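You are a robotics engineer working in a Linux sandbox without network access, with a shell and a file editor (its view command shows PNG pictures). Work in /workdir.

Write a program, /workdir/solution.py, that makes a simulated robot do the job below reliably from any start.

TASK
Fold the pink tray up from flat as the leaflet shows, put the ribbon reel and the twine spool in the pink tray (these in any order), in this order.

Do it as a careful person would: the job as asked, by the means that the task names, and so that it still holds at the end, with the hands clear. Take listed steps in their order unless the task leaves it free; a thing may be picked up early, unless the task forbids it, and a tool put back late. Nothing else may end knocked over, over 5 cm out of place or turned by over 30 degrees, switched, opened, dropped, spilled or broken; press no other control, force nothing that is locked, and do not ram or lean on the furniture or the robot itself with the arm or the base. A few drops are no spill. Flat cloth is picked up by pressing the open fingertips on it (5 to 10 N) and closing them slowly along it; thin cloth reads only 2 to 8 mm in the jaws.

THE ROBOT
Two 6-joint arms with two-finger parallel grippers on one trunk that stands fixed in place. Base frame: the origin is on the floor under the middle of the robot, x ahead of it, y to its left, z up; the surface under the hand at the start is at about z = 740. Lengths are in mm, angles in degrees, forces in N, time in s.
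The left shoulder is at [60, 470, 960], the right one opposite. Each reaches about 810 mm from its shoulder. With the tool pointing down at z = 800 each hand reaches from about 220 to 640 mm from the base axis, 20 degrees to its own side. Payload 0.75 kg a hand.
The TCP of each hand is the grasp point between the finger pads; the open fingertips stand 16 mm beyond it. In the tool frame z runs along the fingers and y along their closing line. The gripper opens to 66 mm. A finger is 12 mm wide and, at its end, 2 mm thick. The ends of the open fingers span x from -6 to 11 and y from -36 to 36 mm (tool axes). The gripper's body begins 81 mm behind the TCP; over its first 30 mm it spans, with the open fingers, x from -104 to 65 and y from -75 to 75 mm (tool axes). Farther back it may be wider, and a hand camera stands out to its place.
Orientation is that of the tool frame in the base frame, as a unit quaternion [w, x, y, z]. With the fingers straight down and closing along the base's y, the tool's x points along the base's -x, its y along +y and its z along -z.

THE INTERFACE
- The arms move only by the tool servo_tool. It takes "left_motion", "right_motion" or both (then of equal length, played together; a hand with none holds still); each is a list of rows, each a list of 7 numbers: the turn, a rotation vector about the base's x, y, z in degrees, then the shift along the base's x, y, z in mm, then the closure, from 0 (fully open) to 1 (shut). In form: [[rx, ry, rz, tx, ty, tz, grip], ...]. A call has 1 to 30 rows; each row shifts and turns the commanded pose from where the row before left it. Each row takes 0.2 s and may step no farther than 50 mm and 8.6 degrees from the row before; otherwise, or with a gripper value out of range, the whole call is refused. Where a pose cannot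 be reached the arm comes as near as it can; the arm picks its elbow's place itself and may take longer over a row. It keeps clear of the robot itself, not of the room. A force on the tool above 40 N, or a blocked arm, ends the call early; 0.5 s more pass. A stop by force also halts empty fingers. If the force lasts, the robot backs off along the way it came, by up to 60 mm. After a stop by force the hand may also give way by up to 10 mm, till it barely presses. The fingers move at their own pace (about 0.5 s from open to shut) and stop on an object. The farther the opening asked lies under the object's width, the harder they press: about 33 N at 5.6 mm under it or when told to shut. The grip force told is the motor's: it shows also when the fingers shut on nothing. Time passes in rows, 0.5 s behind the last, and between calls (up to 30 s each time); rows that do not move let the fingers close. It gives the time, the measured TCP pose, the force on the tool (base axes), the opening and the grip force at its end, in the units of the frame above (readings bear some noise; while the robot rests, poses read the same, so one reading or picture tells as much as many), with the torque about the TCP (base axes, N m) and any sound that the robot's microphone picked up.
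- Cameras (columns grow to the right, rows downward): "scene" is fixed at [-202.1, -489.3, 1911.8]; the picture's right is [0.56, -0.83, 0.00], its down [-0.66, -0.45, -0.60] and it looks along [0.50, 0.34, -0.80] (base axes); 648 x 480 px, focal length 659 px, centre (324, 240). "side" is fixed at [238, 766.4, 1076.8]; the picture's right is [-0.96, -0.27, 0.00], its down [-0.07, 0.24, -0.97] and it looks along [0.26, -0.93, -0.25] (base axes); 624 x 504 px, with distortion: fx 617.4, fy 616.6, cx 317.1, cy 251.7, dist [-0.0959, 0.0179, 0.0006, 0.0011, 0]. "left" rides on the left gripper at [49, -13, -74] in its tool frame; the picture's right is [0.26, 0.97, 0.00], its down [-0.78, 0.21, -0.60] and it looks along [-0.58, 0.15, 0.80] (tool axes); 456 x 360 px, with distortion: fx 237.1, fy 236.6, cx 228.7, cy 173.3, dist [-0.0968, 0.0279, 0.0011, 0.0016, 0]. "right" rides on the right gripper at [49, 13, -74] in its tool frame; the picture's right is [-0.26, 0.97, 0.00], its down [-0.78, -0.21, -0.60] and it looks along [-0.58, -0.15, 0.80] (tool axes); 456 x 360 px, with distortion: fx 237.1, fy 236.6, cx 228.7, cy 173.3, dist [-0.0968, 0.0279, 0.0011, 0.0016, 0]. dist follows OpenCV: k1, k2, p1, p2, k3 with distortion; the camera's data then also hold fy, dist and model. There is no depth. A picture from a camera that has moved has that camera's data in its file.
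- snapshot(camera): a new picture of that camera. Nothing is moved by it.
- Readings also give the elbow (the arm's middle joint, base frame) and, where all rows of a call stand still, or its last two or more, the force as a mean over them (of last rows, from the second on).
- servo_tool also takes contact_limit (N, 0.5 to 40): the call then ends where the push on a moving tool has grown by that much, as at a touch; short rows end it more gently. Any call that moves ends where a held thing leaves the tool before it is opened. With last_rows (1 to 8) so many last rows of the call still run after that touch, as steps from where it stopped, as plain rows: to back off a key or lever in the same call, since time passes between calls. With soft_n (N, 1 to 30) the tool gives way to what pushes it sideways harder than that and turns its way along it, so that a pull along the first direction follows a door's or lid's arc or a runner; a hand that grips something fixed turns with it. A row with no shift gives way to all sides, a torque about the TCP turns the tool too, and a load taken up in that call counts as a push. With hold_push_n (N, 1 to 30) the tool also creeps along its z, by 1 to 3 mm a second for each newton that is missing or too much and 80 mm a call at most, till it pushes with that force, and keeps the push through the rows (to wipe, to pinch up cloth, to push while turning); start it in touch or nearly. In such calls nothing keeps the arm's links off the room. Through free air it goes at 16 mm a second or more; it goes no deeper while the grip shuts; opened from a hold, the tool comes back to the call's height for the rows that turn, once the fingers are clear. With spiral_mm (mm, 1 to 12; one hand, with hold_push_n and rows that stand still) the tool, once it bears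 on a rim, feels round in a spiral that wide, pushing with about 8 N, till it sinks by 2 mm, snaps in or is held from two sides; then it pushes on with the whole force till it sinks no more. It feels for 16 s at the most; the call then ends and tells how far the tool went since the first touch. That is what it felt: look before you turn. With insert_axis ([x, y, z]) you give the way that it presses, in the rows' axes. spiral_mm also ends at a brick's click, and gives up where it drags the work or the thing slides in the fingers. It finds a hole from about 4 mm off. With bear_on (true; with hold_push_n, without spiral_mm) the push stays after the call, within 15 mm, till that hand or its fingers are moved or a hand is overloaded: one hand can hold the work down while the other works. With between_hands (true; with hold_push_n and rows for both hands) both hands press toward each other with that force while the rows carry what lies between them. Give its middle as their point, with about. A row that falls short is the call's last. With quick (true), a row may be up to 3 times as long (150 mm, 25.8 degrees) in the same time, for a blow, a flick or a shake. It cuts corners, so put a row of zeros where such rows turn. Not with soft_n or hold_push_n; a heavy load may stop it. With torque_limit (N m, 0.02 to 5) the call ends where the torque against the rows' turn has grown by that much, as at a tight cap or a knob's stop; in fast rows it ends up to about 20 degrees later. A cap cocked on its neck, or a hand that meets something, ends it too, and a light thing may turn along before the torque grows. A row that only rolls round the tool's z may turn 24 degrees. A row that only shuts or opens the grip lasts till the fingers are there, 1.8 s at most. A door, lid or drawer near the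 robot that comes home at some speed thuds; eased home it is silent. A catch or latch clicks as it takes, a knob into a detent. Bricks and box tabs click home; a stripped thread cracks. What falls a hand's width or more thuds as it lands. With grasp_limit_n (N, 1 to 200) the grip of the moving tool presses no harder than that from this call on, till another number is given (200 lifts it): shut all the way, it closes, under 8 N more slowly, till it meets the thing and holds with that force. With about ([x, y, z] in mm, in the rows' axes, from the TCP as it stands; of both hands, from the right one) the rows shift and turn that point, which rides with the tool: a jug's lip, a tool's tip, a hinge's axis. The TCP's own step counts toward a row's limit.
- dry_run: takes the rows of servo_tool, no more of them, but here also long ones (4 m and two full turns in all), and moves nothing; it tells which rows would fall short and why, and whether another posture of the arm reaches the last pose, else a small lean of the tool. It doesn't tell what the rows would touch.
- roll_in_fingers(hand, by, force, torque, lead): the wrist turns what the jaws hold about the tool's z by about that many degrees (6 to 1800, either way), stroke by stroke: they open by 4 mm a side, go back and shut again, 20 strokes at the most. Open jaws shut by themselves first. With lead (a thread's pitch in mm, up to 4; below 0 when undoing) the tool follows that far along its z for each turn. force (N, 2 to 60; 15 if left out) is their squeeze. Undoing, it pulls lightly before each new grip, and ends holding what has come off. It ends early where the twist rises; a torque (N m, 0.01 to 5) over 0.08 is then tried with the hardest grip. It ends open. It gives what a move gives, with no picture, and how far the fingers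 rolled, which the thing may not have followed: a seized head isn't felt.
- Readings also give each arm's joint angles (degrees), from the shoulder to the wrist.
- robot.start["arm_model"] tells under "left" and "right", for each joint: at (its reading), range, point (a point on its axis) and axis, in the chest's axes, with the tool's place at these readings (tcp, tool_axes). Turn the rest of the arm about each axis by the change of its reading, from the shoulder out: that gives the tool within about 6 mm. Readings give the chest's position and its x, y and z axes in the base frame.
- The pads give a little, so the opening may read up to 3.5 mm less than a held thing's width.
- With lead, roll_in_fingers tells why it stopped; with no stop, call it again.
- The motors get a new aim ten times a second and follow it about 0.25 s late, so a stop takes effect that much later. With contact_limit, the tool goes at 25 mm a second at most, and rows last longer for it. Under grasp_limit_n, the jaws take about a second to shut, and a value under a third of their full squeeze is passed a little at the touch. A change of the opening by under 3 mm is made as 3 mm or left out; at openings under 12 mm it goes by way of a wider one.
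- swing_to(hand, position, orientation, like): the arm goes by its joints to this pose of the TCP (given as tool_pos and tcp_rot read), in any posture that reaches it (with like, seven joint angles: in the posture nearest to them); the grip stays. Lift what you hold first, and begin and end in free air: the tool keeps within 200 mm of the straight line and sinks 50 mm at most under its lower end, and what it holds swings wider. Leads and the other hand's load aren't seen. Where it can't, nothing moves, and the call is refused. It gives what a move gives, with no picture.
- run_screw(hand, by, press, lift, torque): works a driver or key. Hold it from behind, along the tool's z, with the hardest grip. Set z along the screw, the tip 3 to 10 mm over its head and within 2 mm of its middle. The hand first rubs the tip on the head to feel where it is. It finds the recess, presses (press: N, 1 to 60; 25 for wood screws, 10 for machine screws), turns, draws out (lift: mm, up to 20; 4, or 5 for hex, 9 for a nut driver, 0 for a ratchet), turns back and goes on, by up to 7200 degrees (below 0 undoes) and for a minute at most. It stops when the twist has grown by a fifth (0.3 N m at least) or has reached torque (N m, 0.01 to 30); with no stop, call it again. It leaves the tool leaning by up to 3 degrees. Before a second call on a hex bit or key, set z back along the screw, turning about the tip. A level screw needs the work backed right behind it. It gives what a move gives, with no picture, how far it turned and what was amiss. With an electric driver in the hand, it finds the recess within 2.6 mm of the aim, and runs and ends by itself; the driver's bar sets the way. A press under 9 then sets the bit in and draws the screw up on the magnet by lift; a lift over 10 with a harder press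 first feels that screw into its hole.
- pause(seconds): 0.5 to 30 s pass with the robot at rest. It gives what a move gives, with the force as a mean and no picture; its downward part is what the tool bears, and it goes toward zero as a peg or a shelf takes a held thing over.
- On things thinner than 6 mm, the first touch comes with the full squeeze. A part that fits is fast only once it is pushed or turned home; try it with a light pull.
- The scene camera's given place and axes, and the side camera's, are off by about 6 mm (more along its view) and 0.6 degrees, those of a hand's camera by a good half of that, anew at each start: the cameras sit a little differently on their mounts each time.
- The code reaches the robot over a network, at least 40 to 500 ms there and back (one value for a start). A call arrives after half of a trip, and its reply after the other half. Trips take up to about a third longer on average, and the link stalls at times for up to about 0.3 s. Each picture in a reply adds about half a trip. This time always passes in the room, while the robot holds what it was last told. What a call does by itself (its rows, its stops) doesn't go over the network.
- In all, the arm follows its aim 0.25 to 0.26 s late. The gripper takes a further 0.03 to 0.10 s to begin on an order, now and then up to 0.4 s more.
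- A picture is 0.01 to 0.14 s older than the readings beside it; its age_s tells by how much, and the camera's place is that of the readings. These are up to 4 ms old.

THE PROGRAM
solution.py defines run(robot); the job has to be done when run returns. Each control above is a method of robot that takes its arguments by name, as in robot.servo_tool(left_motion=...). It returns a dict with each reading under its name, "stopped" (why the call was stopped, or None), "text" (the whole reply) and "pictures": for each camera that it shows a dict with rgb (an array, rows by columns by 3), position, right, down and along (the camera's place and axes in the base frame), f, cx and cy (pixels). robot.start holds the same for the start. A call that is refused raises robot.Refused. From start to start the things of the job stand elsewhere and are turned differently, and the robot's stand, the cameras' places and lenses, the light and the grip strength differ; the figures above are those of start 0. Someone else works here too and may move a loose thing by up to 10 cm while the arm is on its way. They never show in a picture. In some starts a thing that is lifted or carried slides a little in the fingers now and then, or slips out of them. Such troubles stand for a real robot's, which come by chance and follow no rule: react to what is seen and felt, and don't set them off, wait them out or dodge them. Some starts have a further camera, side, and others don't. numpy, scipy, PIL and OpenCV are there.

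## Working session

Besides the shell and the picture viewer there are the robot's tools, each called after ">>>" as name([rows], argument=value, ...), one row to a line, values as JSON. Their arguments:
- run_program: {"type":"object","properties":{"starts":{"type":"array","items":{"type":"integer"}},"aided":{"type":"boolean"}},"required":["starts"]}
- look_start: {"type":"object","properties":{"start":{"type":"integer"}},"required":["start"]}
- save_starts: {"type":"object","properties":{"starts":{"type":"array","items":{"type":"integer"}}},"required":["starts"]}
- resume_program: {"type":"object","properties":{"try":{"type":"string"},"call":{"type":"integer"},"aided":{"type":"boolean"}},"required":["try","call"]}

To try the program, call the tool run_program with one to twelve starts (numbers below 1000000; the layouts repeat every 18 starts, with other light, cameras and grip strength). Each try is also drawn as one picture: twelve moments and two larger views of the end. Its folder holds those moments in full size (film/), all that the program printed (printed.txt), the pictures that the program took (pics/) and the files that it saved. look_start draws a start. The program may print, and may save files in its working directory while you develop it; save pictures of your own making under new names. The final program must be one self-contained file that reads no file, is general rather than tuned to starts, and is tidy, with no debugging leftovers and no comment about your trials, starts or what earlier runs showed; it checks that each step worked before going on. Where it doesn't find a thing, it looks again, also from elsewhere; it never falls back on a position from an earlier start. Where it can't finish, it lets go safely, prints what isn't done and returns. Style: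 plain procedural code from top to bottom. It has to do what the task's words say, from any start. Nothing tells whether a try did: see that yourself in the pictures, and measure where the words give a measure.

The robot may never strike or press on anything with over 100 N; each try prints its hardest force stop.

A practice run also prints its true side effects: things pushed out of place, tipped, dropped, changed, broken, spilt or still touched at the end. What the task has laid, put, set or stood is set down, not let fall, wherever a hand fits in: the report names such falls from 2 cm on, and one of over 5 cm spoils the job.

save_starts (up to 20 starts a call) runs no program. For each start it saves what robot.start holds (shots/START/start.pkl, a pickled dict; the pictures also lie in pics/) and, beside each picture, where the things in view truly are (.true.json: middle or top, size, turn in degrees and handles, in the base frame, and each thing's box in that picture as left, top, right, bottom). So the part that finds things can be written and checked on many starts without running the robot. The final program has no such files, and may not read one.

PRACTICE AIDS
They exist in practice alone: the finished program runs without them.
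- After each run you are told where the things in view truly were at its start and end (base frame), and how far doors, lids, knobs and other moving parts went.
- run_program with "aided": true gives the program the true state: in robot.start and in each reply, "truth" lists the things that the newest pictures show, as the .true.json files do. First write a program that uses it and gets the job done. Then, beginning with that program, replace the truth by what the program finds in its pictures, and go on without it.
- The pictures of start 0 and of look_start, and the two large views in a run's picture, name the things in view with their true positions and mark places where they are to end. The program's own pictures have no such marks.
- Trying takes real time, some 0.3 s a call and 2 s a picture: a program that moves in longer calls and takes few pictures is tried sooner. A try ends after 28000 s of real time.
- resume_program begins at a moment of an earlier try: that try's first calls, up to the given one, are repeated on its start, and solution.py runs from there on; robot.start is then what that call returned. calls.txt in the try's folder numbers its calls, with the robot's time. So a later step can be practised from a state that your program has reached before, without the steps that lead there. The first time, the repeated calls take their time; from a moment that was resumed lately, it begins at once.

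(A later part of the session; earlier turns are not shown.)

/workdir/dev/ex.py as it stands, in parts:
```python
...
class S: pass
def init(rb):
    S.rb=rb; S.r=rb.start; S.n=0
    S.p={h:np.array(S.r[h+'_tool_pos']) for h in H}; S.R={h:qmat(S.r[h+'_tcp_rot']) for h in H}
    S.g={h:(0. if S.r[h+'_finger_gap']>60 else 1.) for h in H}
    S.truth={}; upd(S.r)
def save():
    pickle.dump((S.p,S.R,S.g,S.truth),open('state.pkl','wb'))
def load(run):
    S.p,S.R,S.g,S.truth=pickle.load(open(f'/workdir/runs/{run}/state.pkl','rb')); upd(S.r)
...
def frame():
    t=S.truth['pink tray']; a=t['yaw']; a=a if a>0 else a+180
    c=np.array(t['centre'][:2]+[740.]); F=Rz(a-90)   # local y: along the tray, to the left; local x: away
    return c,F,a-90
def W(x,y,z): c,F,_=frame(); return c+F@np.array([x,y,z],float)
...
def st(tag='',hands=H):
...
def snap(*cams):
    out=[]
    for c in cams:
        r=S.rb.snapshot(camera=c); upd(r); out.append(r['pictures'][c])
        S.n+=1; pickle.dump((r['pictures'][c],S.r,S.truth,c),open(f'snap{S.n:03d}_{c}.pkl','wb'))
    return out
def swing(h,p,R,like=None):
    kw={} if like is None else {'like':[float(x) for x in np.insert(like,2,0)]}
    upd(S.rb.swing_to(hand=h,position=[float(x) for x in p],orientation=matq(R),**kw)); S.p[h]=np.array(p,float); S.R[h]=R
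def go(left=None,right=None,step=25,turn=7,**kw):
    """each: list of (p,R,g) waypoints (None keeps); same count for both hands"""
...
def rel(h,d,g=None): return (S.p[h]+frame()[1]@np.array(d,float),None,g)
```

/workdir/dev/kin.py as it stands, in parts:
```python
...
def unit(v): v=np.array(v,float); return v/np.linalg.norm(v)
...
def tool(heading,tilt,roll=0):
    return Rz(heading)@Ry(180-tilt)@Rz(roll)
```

>>> run_program(starts=[12], aided=true)

```text
start 12: the program ran to its end; ended at 26 s after 34 calls; force stops 0; side effects: ct box left inner is still touched; picture: runs/003_start12/film.png
truly, at the start (base frame, mm): pink tray middle [377.0, -37.0, 741.0], turned -88.0 degrees; ribbon reel middle [474.0, 338.0, 750.0], turned -85.0 degrees; pink tray inside top [381.0, -37.0, 743.0], turned -88.0 degrees; twine spool middle [550.0, -386.0, 755.0], turned 77.0 degrees; pink tray right inner wall middle [384.0, -239.0, 741.0], turned to 0.0 degrees (shut 90.0, open 0.0); pink tray right wall top middle [383.0, -207.0, 741.0], turned to 0.0 degrees (shut 90.0, open 0.0); pink tray right outer wall middle [382.0, -174.0, 741.0], turned to 0.0 degrees (shut 90.0, open 0.0); pink tray right back ear middle [476.0, -168.0, 741.0], turned to 0.0 degrees (shut 90.0, open 0.0); pink tray right front ear middle [287.0, -175.0, 741.0], turned to 0.0 degrees (shut 90.0, open 0.0); pink tray back wall middle [473.0, -34.0, 741.0], turned to 0.0 degrees (shut 90.0, open 0.0); pink tray left front ear middle [278.0, 94.0, 741.0], turned to 0.0 degrees (shut 90.0, open 0.0); pink tray front wall middle [281.0, -40.0, 741.0], turned to 0.0 degrees (shut 90.0, open 0.0); pink tray left outer wall middle [372.0, 100.0, 741.0], turned to 0.0 degrees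 (shut 90.0, open 0.0); pink tray left wall top middle [371.0, 133.0, 741.0], turned to 0.0 degrees (shut 90.0, open 0.0); pink tray left inner wall middle [370.0, 165.0, 741.0], turned to 0.0 degrees (shut 90.0, open 0.0); card tray leaflet middle [703.0, -66.0, 873.0], turned -104.0 degrees
truly, at the end (base frame, mm): pink tray middle [378.0, -48.0, 741.0], turned -88.0 degrees; ribbon reel middle [474.0, 338.0, 750.0], turned -85.0 degrees; pink tray inside top [382.0, -47.0, 743.0], turned -88.0 degrees; twine spool middle [550.0, -386.0, 755.0], turned 77.0 degrees; pink tray left inner wall middle [372.0, 154.0, 742.0], turned to -0.0 degrees (shut 90.0, open 0.0); pink tray left wall top middle [373.0, 122.0, 741.0], turned to -0.0 degrees (shut 90.0, open 0.0); pink tray left outer wall middle [374.0, 90.0, 741.0], turned to 0.0 degrees (shut 90.0, open 0.0); pink tray front wall middle [283.0, -51.0, 742.0], turned to 0.0 degrees (shut 90.0, open 0.0); pink tray back wall middle [474.0, -44.0, 741.0], turned to 0.0 degrees (shut 90.0, open 0.0); pink tray right outer wall middle [383.0, -185.0, 742.0], turned to 0.0 degrees (shut 90.0, open 0.0); pink tray left back ear middle [468.0, 90.0, 742.0], turned to 0.0 degrees (shut 90.0, open 0.0); pink tray left front ear middle [280.0, 84.0, 742.0], turned to 0.0 degrees (shut 90.0, open 0.0); pink tray right front ear middle [289.0, -185.0, 742.0], turned to 0.0 degrees (shut 90.0, open 0.0); pink tray right wall top middle [384.0, -217.0, 742.0], turned to -0.0 degrees (shut 90.0, open 0.0); pink tray right back ear middle [477.0, -179.0, 742.0], turned to 0.0 degrees (shut 90.0, open 0.0); pink tray right inner wall middle [385.0, -249.0, 742.0], turned to -0.0 degrees (shut 90.0, open 0.0)
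truly, parts that move: pink tray right inner wall turns from 90 (shut) to 0 (open) degrees: 0 at the start, 0 to 0 on the way, -0 at the end; pink tray right wall top turns from 90 (shut) to 0 (open) degrees: 0 at the start, 0 to 0 on the way, -0 at the end; pink tray right outer wall turns from 90 (shut) to 0 (open) degrees: 0 at the start, 0 to 0 on the way, 0 at the end; pink tray right back ear turns from 90 (shut) to 0 (open) degrees: 0 at the start, 0 to 0 on the way, 0 at the end; pink tray right front ear turns from 90 (shut) to 0 (open) degrees: 0 at the start, 0 to 0 on the way, 0 at the end; pink tray back wall turns from 90 (shut) to 0 (open) degrees: 0 at the start, 0 to 0 on the way, 0 at the end; pink tray left front ear turns from 90 (shut) to 0 (open) degrees: 0 at the start, 0 to 0 on the way, 0 at the end; pink tray front wall turns from 90 (shut) to 0 (open) degrees: 0 at the start, 0 to 0 on the way, 0 at the end
126.  82.  45. 134.]
     r [ -0.9 -43.3  74.1] err [-0.9 -3.3 -5.9] F [-0.9 -0.5  2.3] gap 0.0 q [ 49.  30.  98.   8.  33. -19.]
touch t=9.3 tray [378.0, -36.0, 741.0] -88.0 0 
     l [ -4.  237.6  94.4] err [-3.  -1.2 -2.7] F [-1.2 -0.1  1.8] gap 66.0 q [ 21.  21. 126.  82.  46. 134.]
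     r [ -1.3 -43.5  15.8] err [-0.3 -2.5  0. ] F [0.4 0.2 0.2] gap 0.0 q [ 49.  38.  98.  11.  25. -22.]
     STOP stopped in row 5 (right hand): the force on the tool changed by as much as was asked; the commanded pose now lies on the row's line, as far along as t
press t=10.3 tray [378.0, -36.0, 741.0] -88.0 0 
     l [ -4.  237.6  94.4] err [-3.  -1.2 -2.7] F [-0.9  0.8  1.6] gap 66.0 q [ 21.  21. 126.  82.  46. 134.]
     r [ -0.5 -42.6  16.2] err [ 0.5 -1.6  6.4] F [-1.1 -1.   3.3] gap 0.0 q [ 49.  38.  98.  11.  25. -22.]
touch t=13.4 tray [378.0, -36.0, 741.0] -88.0 0 
     l [ -6.2 238.9  36.9] err [-5.1  0.1  0. ] F [-3.2  3.6  3.5] gap 65.5 q [ 21.  32. 126.  92.  46. 120.]
     r [ -0.7 -42.9  16. ] err [ 0.3 -1.9  6.2] F [-1.2 -2.2 -0.7] gap 0.0 q [ 49.  38.  98.  11.  25. -22.]
     STOP stopped in row 7 (left hand): the force on the tool changed by as much as was asked; the commanded pose now lies on the row's line, as far along as th
in t=16.0 tray [378.0, -36.0, 741.0] -88.0 0 
     l [ -5.4 238.7  36.8] err [-4.3  4.9  1.9] F [-10.1   9.3  12.4] gap 65.2 q [ 21.  32. 126.  92.  45. 120.]
in t=17.3 tray [378.0, -36.0, 741.0] -88.0 0 
     l [ -2.2 236.1  36.9] err [-1.1  7.3  2. ] F [-7.3 11.4 11.6] gap 65.5 q [ 21.  32. 125.  92.  45. 121.]
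in t=18.6 tray [378.0, -36.0, 741.0] -88.0 0 
     l [ -4.7 225.9  37.2] err [-3.7  2.1  2.3] F [-4.1  3.4  4. ] gap 66.0 q [ 23.  32. 125.  93.  44. 121.]
in t=19.8 tray [378.0, -36.0, 741.0] -88.0 0 
     l [ -2.6 224.1  36.7] err [-1.5  5.3  1.8] F [-5.9  8.3  8.5] gap 65.8 q [ 23.  32. 124.  93.  44. 122.]
in t=21.1 tray [378.0, -36.0, 741.0] -88.0 0 
     l [ -0.6 220.8  36.6] err [0.4 7.  1.7] F [-4.8  8.4  7.7] gap 65.8 q [ 24.  33. 124.  94.  43. 122.]
in t=22.4 tray [378.0, -38.0, 741.0] -88.0 0 
     l [ -3.9 213.2  36.7] err [-2.9  2.4  1.8] F [-4.4  4.3  3.7] gap 66.0 q [ 25.  33. 123.  94.  43. 122.]
in t=23.6 tray [378.0, -43.0, 741.0] -88.0 0 
     l [ -3.3 213.6  36.4] err [-2.6  2.9  1.5] F [-4.1  4.3  3.4] gap 66.0 q [ 26.  33. 122.  94.  43. 123.]
in t=24.9 tray [378.0, -47.0, 741.0] -88.0 0 
     l [ -3.7 212.9  36.9] err [-3.   3.1  2. ] F [-4.5  4.1  3. ] gap 66.0 q [ 27.  33. 122.  94.  42. 124.]
```

```bash
cd /workdir; cat > dev/m.py <<'EOF'
#!/usr/bin/env python3
"""montage: m.py run cols scale name[:x0,y0,x1,y1] ..."""
import sys,cv2,glob,numpy as np
run=glob.glob(f'/workdir/runs/{sys.argv[1]}*')[0]; cols=int(sys.argv[2]); w=int(sys.argv[3]); ims=[]
for a in sys.argv[4:]:
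    n,*crop=a.split(':')
    for f in sorted(glob.glob(f'{run}/pics/{n}.png') or glob.glob(f'{run}/{n}.png') or glob.glob(f'{run}/{n}.jpg')):
        im=cv2.imread(f)
        if crop:
            x0,y0,x1,y1=map(int,crop[0].split(',')); im=im[y0:y1,x0:x1]
        s=min(w/im.shape[1],w*.79/im.shape[0])
        im=cv2.resize(im,None,fx=s,fy=s,interpolation=cv2.INTER_CUBIC if s>1 else cv2.INTER_AREA)
        c=np.zeros((int(w*.79)+1,w+1,3),np.uint8); c[:im.shape[0],:im.shape[1]]=im
        cv2.putText(c,f.split('/')[-1][:-4],(4,16),0,.55,(0,255,255),1); ims.append(c)
while len(ims)%cols: ims.append(ims[0]*0)
cv2.imwrite('/workdir/tmp/a.png',np.vstack([np.hstack(ims[i:i+cols]) for i in range(0,len(ims),cols)]))
EOF
chmod +x dev/m.py; ls runs/003*/pics/*.png | xargs -n1 basename | tr '\n' ' '; dev/m.py 003 3 600 '01[0-9]_*' '02[01]_*' '03[0-9]_*'
```

```text
000_left.png 000_right.png 000_scene.png 000_side.png 005_left.png 006_right.png 007_side.png 008_scene.png 015_left.png 016_right.png 017_side.png 020_left.png 023_left.png 025_left.png 027_left.png 029_left.png 032_left.png 034_left.png 036_left.png 037_side.png 038_scene.png 
```

View /workdir/tmp/a.png

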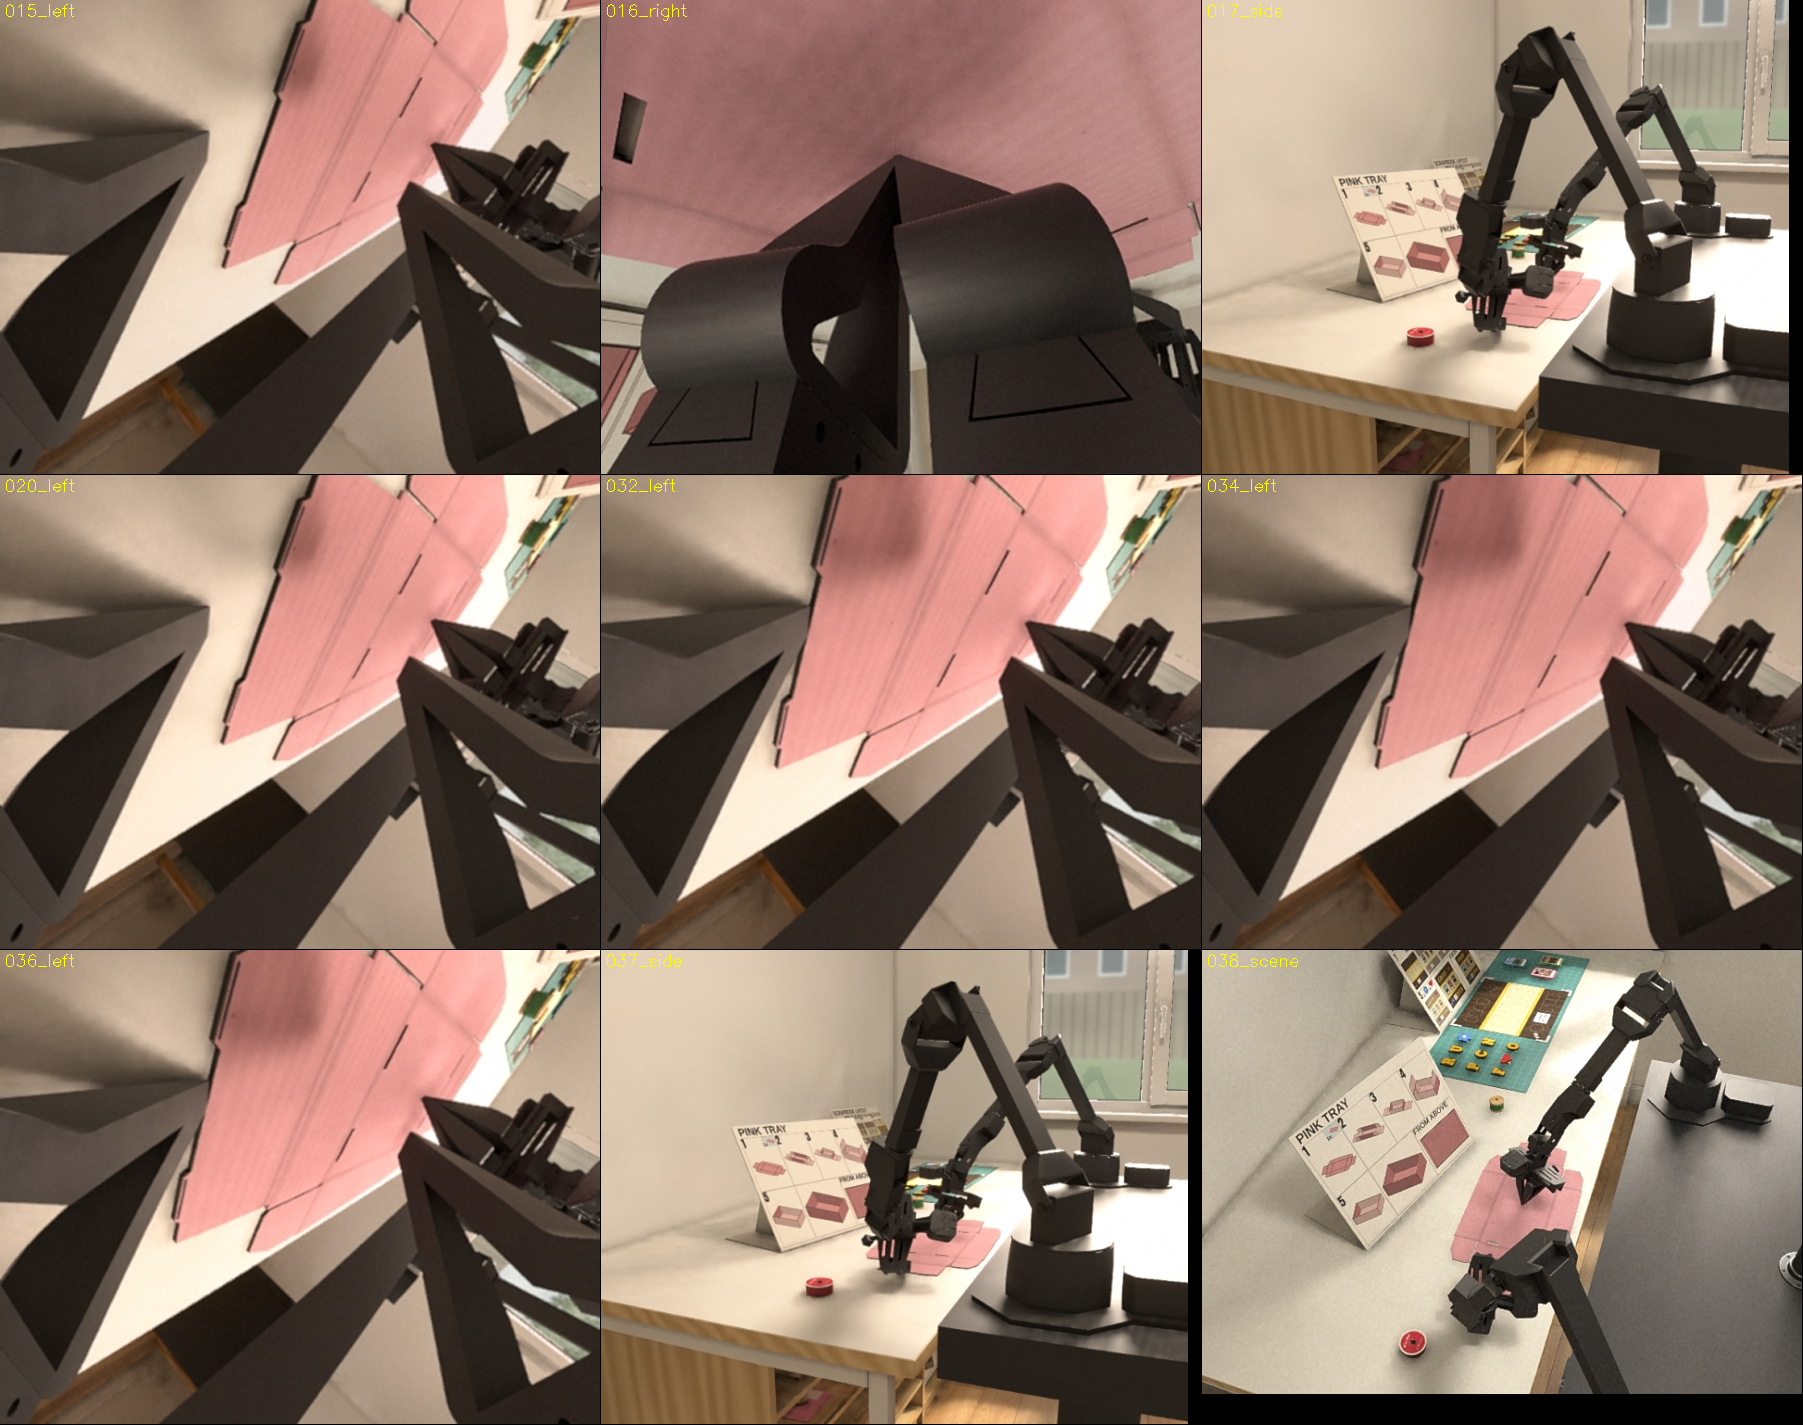

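```bash
cd /workdir; cat > solution.py <<'EOF'
import sys; sys.path.insert(0,'/workdir/dev')
from ex import *
def run(robot):
    init(robot); c,F,a=frame()
    swing('right',W(0,-40,80),tool(a+60,20)); go(right=(None,None,1.))
    R=tool(a-90,50,90)
    low=1 if R[2,1]<0 else -1
    tip=np.array([0,35*low,16.])
    swing('left',W(0,250,40)-R@tip,R)
    go(right=rel('right',[0,0,-55])); go(right=rel('right',[0,0,-30]),step=3,contact_limit=5); st('touch',['right'])
    go(right=[(None,None,1.)]*8,hold_push_n=15,bear_on=True); st('press',['right']); print(S.r['text'][-400:])
    go(left=rel('left',[0,0,-25])); go(left=rel('left',[0,0,-40]),step=3,contact_limit=4); st('touch')
    go(left=rel('left',[0,0,-4]))
    go(left=rel('left',[0,-20,0]),step=4); snap('left'); st('in',['left'])
    for i in range(4):
        go(left=rel('left',[0,-5,0]),step=3); snap('left'); st('in',['left'])
    for i in range(4):
        go(left=rel('left',[0,-2,6]),step=3); snap('left'); st('up',['left'])
    st()
    save()
EOF
```

```text
(no output)
```

>>> run_program(starts=[12], aided=true)

```text
start 12: the program ran to its end; ended at 27 s after 27 calls; force stops 0; side effects: ct box is still touched; picture: runs/004_start12/film.png
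truly, at the start (base frame, mm): pink tray middle [377.0, -37.0, 741.0], turned -88.0 degrees; ribbon reel middle [474.0, 338.0, 750.0], turned -85.0 degrees; pink tray inside top [381.0, -37.0, 743.0], turned -88.0 degrees; twine spool middle [550.0, -386.0, 755.0], turned 77.0 degrees; pink tray right inner wall middle [384.0, -239.0, 741.0], turned to 0.0 degrees (shut 90.0, open 0.0); pink tray right wall top middle [383.0, -207.0, 741.0], turned to 0.0 degrees (shut 90.0, open 0.0); pink tray right outer wall middle [382.0, -174.0, 741.0], turned to 0.0 degrees (shut 90.0, open 0.0); pink tray right back ear middle [476.0, -168.0, 741.0], turned to 0.0 degrees (shut 90.0, open 0.0); pink tray right front ear middle [287.0, -175.0, 741.0], turned to 0.0 degrees (shut 90.0, open 0.0); pink tray back wall middle [473.0, -34.0, 741.0], turned to 0.0 degrees (shut 90.0, open 0.0); pink tray left front ear middle [278.0, 94.0, 741.0], turned to 0.0 degrees (shut 90.0, open 0.0); pink tray front wall middle [281.0, -40.0, 741.0], turned to 0.0 degrees (shut 90.0, open 0.0); pink tray left outer wall middle [372.0, 100.0, 741.0], turned to 0.0 degrees (shut 90.0, open 0.0); pink tray left wall top middle [371.0, 133.0, 741.0], turned to 0.0 degrees (shut 90.0, open 0.0); pink tray left inner wall middle [370.0, 165.0, 741.0], turned to 0.0 degrees (shut 90.0, open 0.0); card tray leaflet middle [703.0, -66.0, 873.0], turned -104.0 degrees
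truly, at the end (base frame, mm): pink tray middle [386.0, -30.0, 741.0], turned -88.0 degrees; ribbon reel middle [474.0, 338.0, 750.0], turned -85.0 degrees; pink tray inside top [390.0, -30.0, 743.0], turned -88.0 degrees; twine spool middle [550.0, -386.0, 755.0], turned 77.0 degrees; pink tray left inner wall middle [380.0, 171.0, 742.0], turned to 0.8 degrees (shut 90.0, open 0.0); pink tray left wall top middle [381.0, 139.0, 742.0], turned to 0.6 degrees (shut 90.0, open 0.0); pink tray left outer wall middle [382.0, 107.0, 742.0], turned to 0.0 degrees (shut 90.0, open 0.0); pink tray front wall middle [291.0, -33.0, 742.0], turned to 0.0 degrees (shut 90.0, open 0.0); pink tray right outer wall middle [391.0, -168.0, 742.0], turned to 0.1 degrees (shut 90.0, open 0.0); pink tray back wall middle [482.0, -27.0, 742.0], turned to 0.0 degrees (shut 90.0, open 0.0); pink tray left front ear middle [288.0, 101.0, 742.0], turned to 0.0 degrees (shut 90.0, open 0.0); pink tray left back ear middle [476.0, 107.0, 742.0], turned to 0.0 degrees (shut 90.0, open 0.0); pink tray right wall top middle [392.0, -200.0, 742.0], turned to -0.0 degrees (shut 90.0, open 0.0); pink tray right front ear middle [296.0, -168.0, 742.0], turned to 0.0 degrees (shut 90.0, open 0.0); pink tray right back ear middle [485.0, -162.0, 742.0], turned to 0.0 degrees (shut 90.0, open 0.0); pink tray right inner wall middle [393.0, -232.0, 742.0], turned to -0.0 degrees (shut 90.0, open 0.0)
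truly, parts that move: pink tray right inner wall turns from 90 (shut) to 0 (open) degrees: 0 at the start, 0 to 0 on the way, -0 at the end; pink tray right wall top turns from 90 (shut) to 0 (open) degrees: 0 at the start, 0 to 0 on the way, -0 at the end; pink tray right outer wall turns from 90 (shut) to 0 (open) degrees: 0 at the start, 0 to 0.1 on the way, 0.1 at the end; pink tray right back ear turns from 90 (shut) to 0 (open) degrees: 0 at the start, 0 to 0 on the way, 0 at the end; pink tray right front ear turns from 90 (shut) to 0 (open) degrees: 0 at the start, 0 to 0 on the way, 0 at the end; pink tray back wall turns from 90 (shut) to 0 (open) degrees: 0 at the start, 0 to 0 on the way, 0 at the end; pink tray left front ear turns from 90 (shut) to 0 (open) degrees: 0 at the start, 0 to 0 on the way, 0 at the end; pink tray front wall turns from 90 (shut) to 0 (open) degrees: 0 at the start, 0 to 0 on the way, 0 at the end
98]
right_still pressing with: 15
right_ft_torque: [-0.13, 0.05, 0.02]
right_finger_gap: 0.0
right_gripper_force: 20.7
right_joint angles: [49.1, 38.8, 0.0, 96.7, 10.2, 24.9, -21.2]
right_elbow: [214.0, -293.0, 1156.2]
right joints allow a turn about the tool's z of: [190.0, -150.0]
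chest position: [-0.2, 0.0, 960.1]
chest axes: [[1.0, 0.0, 0.0003], [0.0, 1.0, 0.0001], [-0.0003, -0.0001, 1.0]]
touch t=13.5 tray [385.0, -29.0, 741.0] -88.0 0 
     l [-13.1 232.8  37. ] err [-4.8  0.8  0. ] F [-2.5  3.   1.9] gap 65.8 q [ 21.  32. 126.  92.  46. 119.]
     r [ -1.3 -43.2  15.4] err [ 7.   4.5 -0.5] F [-6.6 -7.5 16. ] gap 0.0 q [ 49.  39.  97.  10.  25. -21.]
     STOP stopped in row 7 (left hand): the force on the tool changed by as much as was asked; the commanded pose now lies on the row's line, as far along as th
in t=16.0 tray [385.0, -28.0, 741.0] -88.0 0 
     l [ -4.5 224.8  36.5] err [ 3.9 13.7  3.5] F [-9.8 15.5 17.6] gap 65.2 q [ 22.  32. 125.  94.  44. 120.]
in t=17.3 tray [385.0, -28.0, 741.0] -88.0 0 
     l [ -1.6 219.3  36.4] err [ 6.7 13.2  3.4] F [-5.7 13.5 10.3] gap 65.5 q [ 22.  33. 124.  94.  44. 120.]
in t=18.6 tray [385.0, -28.0, 741.0] -88.0 0 
     l [ -0.  214.3  36.4] err [ 8.3 13.3  3.4] F [-5.1 14.  13.9] gap 65.5 q [ 23.  33. 123.  95.  44. 121.]
in t=19.9 tray [385.0, -28.0, 741.0] -88.0 0 
     l [  2.4 212.5  36.5] err [10.7 16.5  3.5] F [-5.1 13.9 11.5] gap 66.0 q [ 23.  33. 123.  95.  43. 121.]
in t=21.1 tray [386.0, -29.0, 741.0] -89.0 0 
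     l [ -0.1 212.3  36.3] err [12.5 20.4  3.3] F [-8.6 19.4 16.7] gap 65.8 q [ 24.  33. 122.  95.  43. 121.]
up t=22.6 tray [386.0, -29.0, 741.0] -89.0 0 
     l [  0.8 211.9  36.2] err [13.4 22.  -2.8] F [-3.2 16.3  6.7] gap 66.0 q [ 24.  33. 122.  95.  42. 123.]
up t=24.1 tray [386.0, -29.0, 741.0] -88.0 0 
     l [  4.7 211.6  36.1] err [14.  23.5 -8.9] F [ 2.2 12.8 -3.5] gap 66.0 q [ 24.  33. 122.  94.  41. 124.]
up t=25.5 tray [386.0, -30.0, 741.0] -88.0 0 Lo=1
     l [  3.4 211.6  37.9] err [ 12.7  24.5 -13.1] F [ 2.7 14.3 -6.1] gap 66.0 q [ 24.  32. 122.  93.  41. 126.]
up t=27.0 tray [386.0, -30.0, 741.0] -88.0 0 
     l [-17.4 187.5  49.2] err [-8.1  2.4 -7.8] F [-0.4  1.  -4.8] gap 66.0 q [ 28.  31. 122.  92.  42. 128.]
 t=27.0 tray [386.0, -30.0, 741.0] -88.0 0 
     l [-17.4 187.5  49.2] err [-8.1  2.4 -7.8] F [-0.4  1.  -4.8] gap 66.0 q [ 28.  31. 122.  92.  42. 128.]
     r [ -0.6 -42.3  15.5] err [ 8.7  4.4 -0.4] F [-5.5 -6.3 14.7] gap 0.0 q [ 49.  39.  96.  10.  25. -21.]
```

```bash
cd /workdir; ls runs/004*/pics/*.png | xargs -n1 basename | tr '\n' ' '; dev/m.py 004 3 600 '0[1-9]*_left:100,50,240,160'
```

```text
000_left.png 000_right.png 000_scene.png 000_side.png 014_left.png 016_left.png 018_left.png 020_left.png 023_left.png 025_left.png 027_left.png 029_left.png 032_left.png 
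```

View /workdir/tmp/a.png

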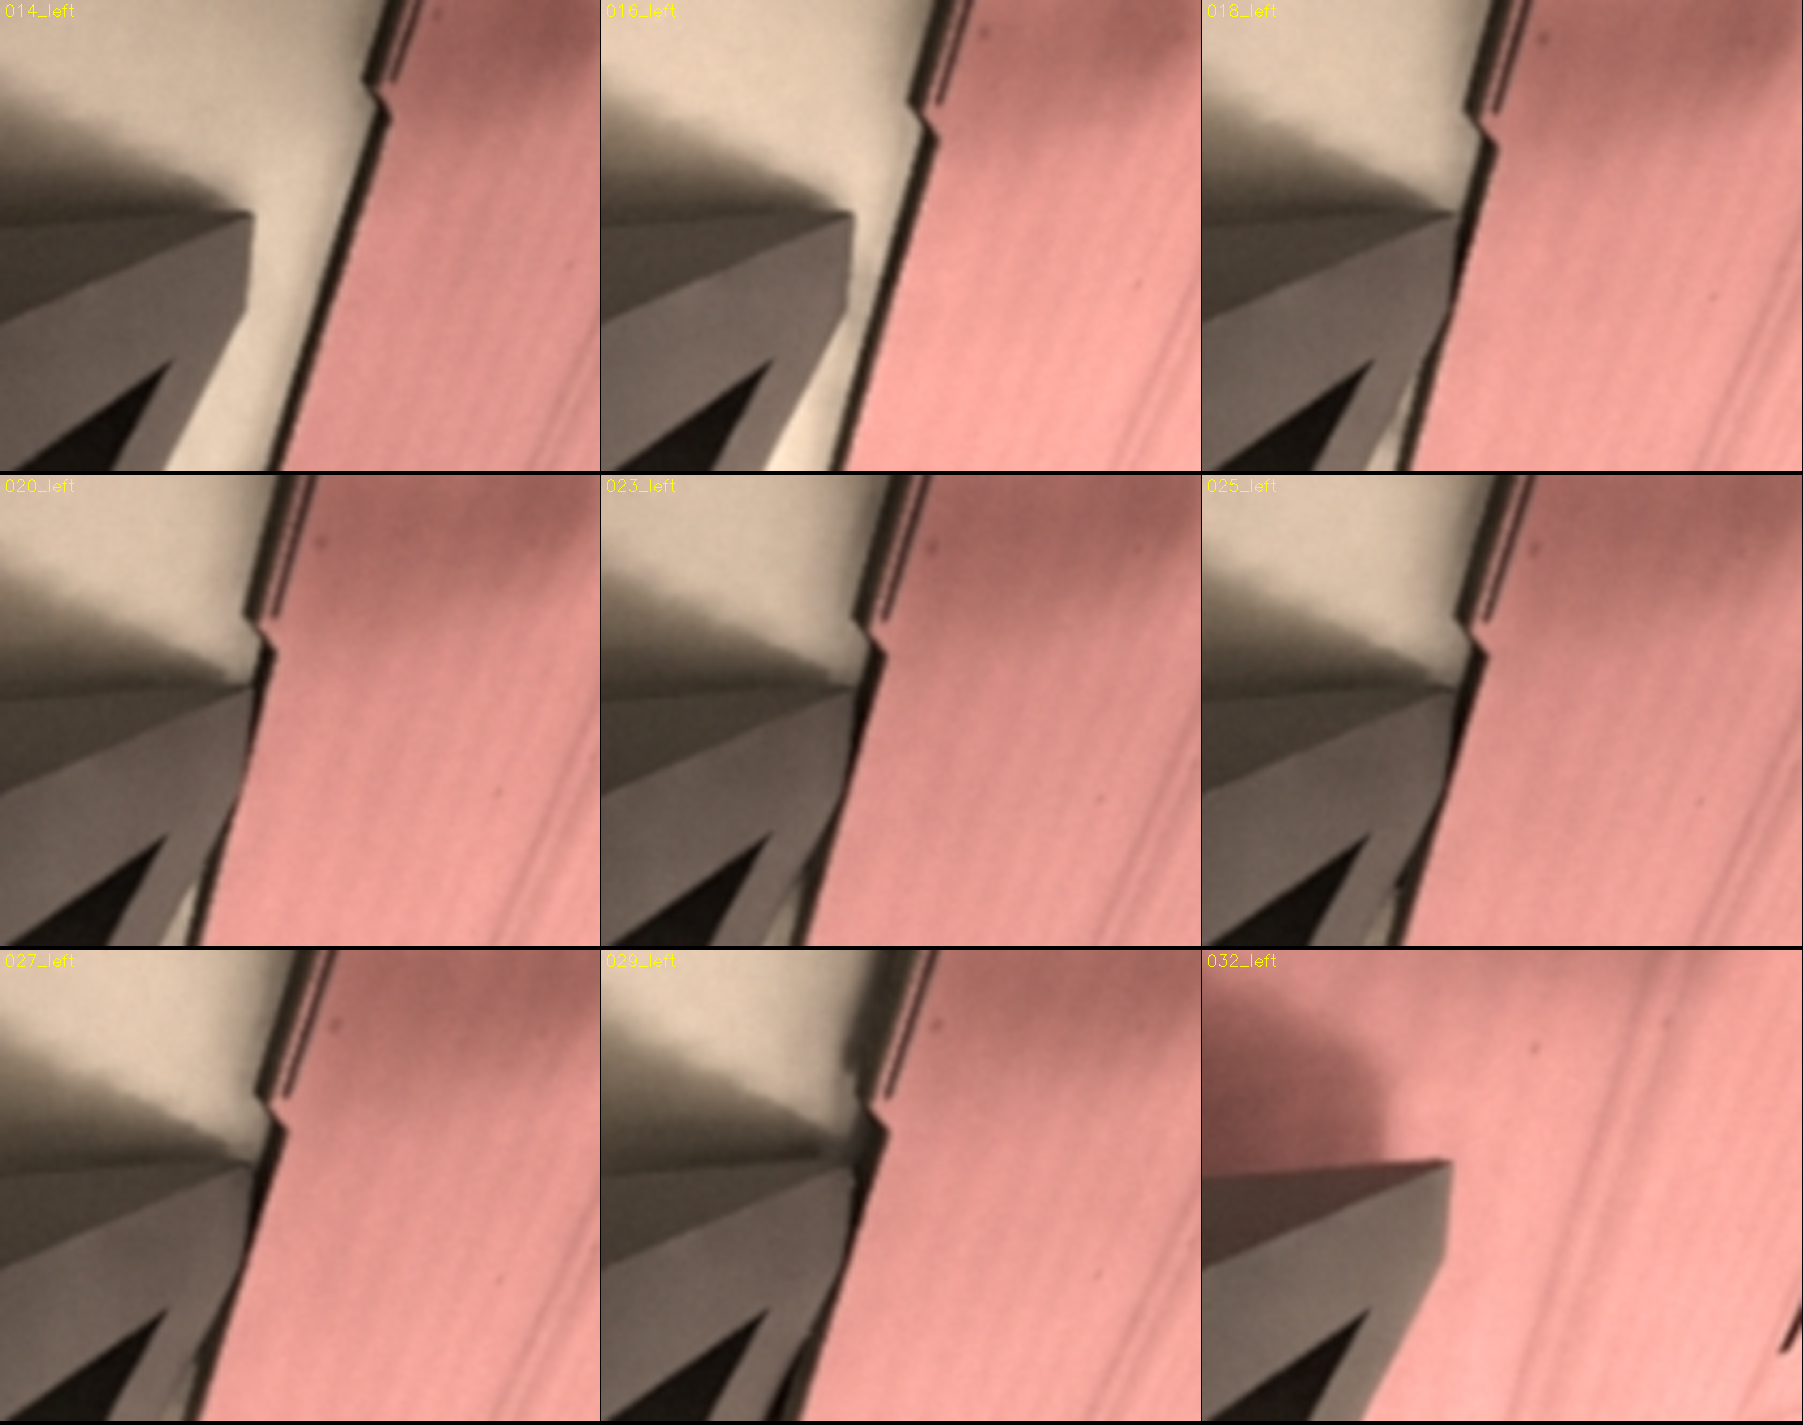

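```bash
cd /workdir; cat > dev/vis0.py <<'EOF'
import numpy as np, cv2, pickle, json, glob
from kin import *
def camR(c):
    M=np.array([c['right'],c['down'],c['along']],float).T
    u,_,v=np.linalg.svd(M); return u@v
def proj(c,P,R=None,t=None):
    R=camR(c) if R is None else R; t=np.array(c['position']) if t is None else t
    q=(np.asarray(P,float)-t)@R; x=q[...,0]/q[...,2]; y=q[...,1]/q[...,2]
    if 'dist' in c:
        k1,k2,p1,p2,k3=c['dist']; r=x*x+y*y; s=1+r*(k1+r*(k2+r*k3))
        x,y=x*s+2*p1*x*y+p2*(r+2*x*x),y*s+p1*(r+2*y*y)+2*p2*x*y
    return np.stack([c['f']*x+c['cx'],c.get('fy',c['f'])*y+c['cy']],-1)
def truth(i):
    T={}
    for f in glob.glob(f'/workdir/shots/{i}/pics/*.true.json'):
        for t in json.load(open(f))['things']: T[t['name']]=t
    return T
def start(i): return pickle.load(open(f'/workdir/shots/{i}/start.pkl','rb'))
EOF
cat > solution.py <<'EOF'
import sys; sys.path.insert(0,'/workdir/dev')
from ex import *
def run(robot):
    init(robot); c,F,a=frame()
    for h,s in (('left',1),('right',-1)):
        for p,hd,t,r in [((0,170,150),-90,20,0),((40,150,110),-90,0,0),((-20,200,60),-90,30,0),((30,150,60),-60,10,0),((-60,130,60),-30,10,0),((0,150,200),-60,20,0),((0,100,200),-90,10,90),((0,200,100),-90,45,-90)]:
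            try: swing(h,W(p[0],p[1]*s,p[2]),tool(a+hd*s,t,r*s))
            except robot.Refused as e: print(e); continue
            snap(h); st('',[h])
        swing(h,[330,300*s,1000],tool(0,0))
    snap('scene','side')
    print(S.truth)
EOF
```

```text
(no output)
```

>>> run_program(starts=[9], aided=true)

```text
start 9: the program ran to its end; ended at 41 s after 36 calls; force stops 0; side effects: none; picture: runs/005_start9/film.png
truly, at the start (base frame, mm): pink tray middle [352.0, 71.0, 741.0], turned -97.0 degrees; ribbon reel middle [463.0, 372.0, 750.0], turned -128.0 degrees; pink tray inside top [356.0, 70.0, 743.0], turned -97.0 degrees; twine spool middle [458.0, -329.0, 755.0], turned 75.0 degrees; pink tray right inner wall middle [326.0, -129.0, 741.0], turned to 0.0 degrees (shut 90.0, open 0.0); pink tray right wall top middle [330.0, -97.0, 741.0], turned to 0.0 degrees (shut 90.0, open 0.0); pink tray right outer wall middle [334.0, -65.0, 741.0], turned to 0.0 degrees (shut 90.0, open 0.0); pink tray right back ear middle [428.0, -75.0, 741.0], turned to 0.0 degrees (shut 90.0, open 0.0); pink tray right front ear middle [241.0, -50.0, 741.0], turned to 0.0 degrees (shut 90.0, open 0.0); pink tray left outer wall middle [370.0, 207.0, 741.0], turned to 0.0 degrees (shut 90.0, open 0.0); pink tray left front ear middle [276.0, 217.0, 741.0], turned to 0.0 degrees (shut 90.0, open 0.0); pink tray front wall middle [257.0, 83.0, 741.0], turned to 0.0 degrees (shut 90.0, open 0.0); pink tray back wall middle [447.0, 59.0, 741.0], turned to 0.0 degrees (shut 90.0, open 0.0); pink tray left wall top middle [374.0, 239.0, 741.0], turned to 0.0 degrees (shut 90.0, open 0.0); pink tray left inner wall middle [378.0, 271.0, 741.0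], turned to 0.0 degrees (shut 90.0, open 0.0); pink tray left back ear middle [463.0, 192.0, 741.0], turned to 0.0 degrees (shut 90.0, open 0.0)
truly, at the end (base frame, mm): pink tray middle [352.0, 71.0, 741.0], turned -97.0 degrees; ribbon reel middle [463.0, 372.0, 750.0], turned -128.0 degrees; pink tray inside top [356.0, 70.0, 743.0], turned -97.0 degrees; twine spool middle [458.0, -329.0, 755.0], turned 75.0 degrees; pink tray left inner wall middle [378.0, 271.0, 741.0], turned to 0.0 degrees (shut 90.0, open 0.0); pink tray left wall top middle [374.0, 239.0, 741.0], turned to 0.0 degrees (shut 90.0, open 0.0); pink tray left front ear middle [276.0, 217.0, 741.0], turned to 0.0 degrees (shut 90.0, open 0.0); pink tray left outer wall middle [370.0, 207.0, 741.0], turned to 0.0 degrees (shut 90.0, open 0.0); pink tray right inner wall middle [326.0, -129.0, 741.0], turned to 0.0 degrees (shut 90.0, open 0.0); pink tray left back ear middle [463.0, 192.0, 741.0], turned to 0.0 degrees (shut 90.0, open 0.0); pink tray right wall top middle [330.0, -97.0, 741.0], turned to 0.0 degrees (shut 90.0, open 0.0); pink tray front wall middle [257.0, 83.0, 741.0], turned to 0.0 degrees (shut 90.0, open 0.0); pink tray right outer wall middle [334.0, -65.0, 741.0], turned to 0.0 degrees (shut 90.0, open 0.0); pink tray right back ear middle [428.0, -75.0, 741.0], turned to 0.0 degrees (shut 90.0, open 0.0); pink tray right front ear middle [241.0, -50.0, 741.0], turned to 0.0 degrees (shut 90.0, open 0.0); pink tray back wall middle [447.0, 59.0, 741.0], turned to 0.0 degrees (shut 90.0, open 0.0)
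truly, parts that move: pink tray right inner wall turns from 90 (shut) to 0 (open) degrees: 0 at the start, 0 to 0 on the way, 0 at the end; pink tray right wall top turns from 90 (shut) to 0 (open) degrees: 0 at the start, 0 to 0 on the way, 0 at the end; pink tray right outer wall turns from 90 (shut) to 0 (open) degrees: 0 at the start, 0 to 0 on the way, 0 at the end; pink tray right back ear turns from 90 (shut) to 0 (open) degrees: 0 at the start, 0 to 0 on the way, 0 at the end; pink tray right front ear turns from 90 (shut) to 0 (open) degrees: 0 at the start, 0 to 0 on the way, 0 at the end; pink tray left outer wall turns from 90 (shut) to 0 (open) degrees: 0 at the start, 0 to 0 on the way, 0 at the end; pink tray left front ear turns from 90 (shut) to 0 (open) degrees: 0 at the start, 0 to 0 on the way, 0 at the end; pink tray front wall turns from 90 (shut) to 0 (open) degrees: 0 at the start, 0 to 0 on the way, 0 at the end
3, 0.0], 'pivot': [330.0, -101.0, 741.0], 'now': 0.0, 'shut_open': [90.0, 0.0]}, 'right wall top': {'name': 'pink tray right wall top', 'centre': [330.0, -97.0, 741.0], 'moves': 'turns', 'axis': [-0.99, 0.13, 0.0], 'pivot': [330.0, -94.0, 741.0], 'now': 0.0, 'shut_open': [90.0, 0.0]}, 'right outer wall': {'name': 'pink tray right outer wall', 'centre': [334.0, -65.0, 741.0], 'moves': 'turns', 'axis': [-0.99, 0.13, 0.0], 'pivot': [338.0, -36.0, 741.0], 'now': 0.0, 'shut_open': [90.0, 0.0]}, 'right back ear': {'name': 'pink tray right back ear', 'centre': [428.0, -75.0, 741.0], 'handles': [[421.0, -99.0, 741.0]], 'moves': 'turns', 'axis': [-0.99, 0.13, 0.0], 'pivot': [434.0, -46.0, 741.0], 'now': 0.0, 'shut_open': [90.0, 0.0]}, 'right front ear': {'name': 'pink tray right front ear', 'centre': [241.0, -50.0, 741.0], 'handles': [[242.0, -75.0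, 741.0]], 'moves': 'turns', 'axis': [-0.99, 0.13, 0.0], 'pivot': [243.0, -21.0, 741.0], 'now': 0.0, 'shut_open': [90.0, 0.0]}, 'left outer wall': {'name': 'pink tray left outer wall', 'centre': [370.0, 207.0, 741.0], 'moves': 'turns', 'axis': [0.99, -0.13, 0.0], 'pivot': [366.0, 178.0, 741.0], 'now': 0.0, 'shut_open': [90.0, 0.0]}, 'left front ear': {'name': 'pink tray left front ear', 'centre': [276.0, 217.0, 741.0], 'handles': [[283.0, 241.0, 741.0]], 'moves': 'turns', 'axis': [0.99, -0.13, 0.0], 'pivot': [270.0, 187.0, 741.0], 'now': 0.0, 'shut_open': [90.0, 0.0]}, 'front wall': {'name': 'pink tray front wall', 'centre': [257.0, 83.0, 741.0], 'moves': 'turns', 'axis': [0.13, 0.99, 0.0], 'pivot': [286.0, 80.0, 741.0], 'now': 0.0, 'shut_open': [90.0, 0.0]}, 'back wall': {'name': 'pink tray back wall', 'centre': [447.0, 59.0, 741.0], 'moves': 'turns', 'axis': [-0.13, -0.99, 0.0], 'pivot': [418.0, 62.0, 741.0], 'now': 0.0, 'shut_open': [90.0, 0.0]}, 'left wall top': {'name': 'pink tray left wall top', 'centre': [374.0, 239.0, 741.0], 'moves': 'turns', 'axis': [0.99, -0.13, 0.0], 'pivot': [374.0, 236.0, 741.0], 'now': 0.0, 'shut_open': [90.0, 0.0]}, 'left inner wall': {'name': 'pink tray left inner wall', 'centre': [378.0, 271.0, 741.0], 'handles': [[381.0, 291.0, 741.0]], 'moves': 'turns', 'axis': [0.99, -0.13, 0.0], 'pivot': [374.0, 243.0, 741.0], 'now': 0.0, 'shut_open': [90.0, 0.0]}, 'left back ear': {'name': 'pink tray left back ear', 'centre': [463.0, 192.0, 741.0], 'handles': [[462.0, 217.0, 741.0]], 'moves': 'turns', 'axis': [0.99, -0.13, 0.0], 'pivot': [461.0, 162.0, 741.0], 'now': 0.0, 'shut_open': [90.0, 0.0]}}
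```

```bash
cd /workdir; dev/m.py 005 4 456 '0[0-3][1-9]_left' '0[1-3]0_left' '0[0-4][1-9]_right' '0[1-4]0_right'; python3 -c "
import sys; sys.path.insert(0,'dev')
from vis0 import *
# mean part positions in the tray frame over all starts
acc={}
for i in range(18):
    T=truth(i); c=np.array(T['pink tray']['centre'])
    P=np.array([[*T[n]['centre'][:2]] for n in T if n.endswith('inner wall')])
    if len(P)<2: continue
    u=unit(P[0]-P[1]); v=np.array([-u[1],u[0]]); c=P.mean(0)
    for n,t in T.items():
        if 'pivot' in t:
            k=' '.join(n.split()[-2:]).replace('back','').replace('front','')
            for f in ('centre','pivot','handles'):
                if f in t:
                    p=np.array(t[f]).ravel()[:2]-c; acc.setdefault((k,f),[]).append([abs(p@u),abs(p@v)])
for k,v in acc.items(): print(k,np.mean(v,0).round(2),len(v))
print(truth(12)['card tray leaflet']); print(truth(11)['foam sticker f'])
"
```

```text
(' ear', 'centre') [134.65  94.26] 70
(' ear', 'pivot') [104.97  96.23] 70
(' ear', 'handles') [159.39  90.26] 70
(' wall', 'centre') [ 0.31 95.71] 35
(' wall', 'pivot') [ 0.28 66.44] 35
('outer wall', 'centre') [137.55   0.34] 36
('outer wall', 'pivot') [108.23   0.32] 36
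('wall top', 'centre') [169.88   0.3 ] 36
('wall top', 'pivot') [166.27   0.32] 36
('inner wall', 'centre') [201.76   0.  ] 36
('inner wall', 'pivot') [173.16   0.35] 36
('inner wall', 'handles') [222.42   0.35] 36
{'name': 'card tray leaflet', 'centre': [703.0, -66.0, 873.0], 'size': [420.0, 193.0, 265.0], 'yaw': -104.0, 'tilt': 0, 'foot_top_z': [740.0, 1005.0], 'box': [-10, 191, 210, 367]}
{'name': 'foam sticker f', 'centre': [590.0, -573.0, 754.0], 'size': [29.0, 40.0, 7.0], 'yaw': -90.0, 'tilt': 0, 'foot_top_z': [751.0, 758.0]}
```

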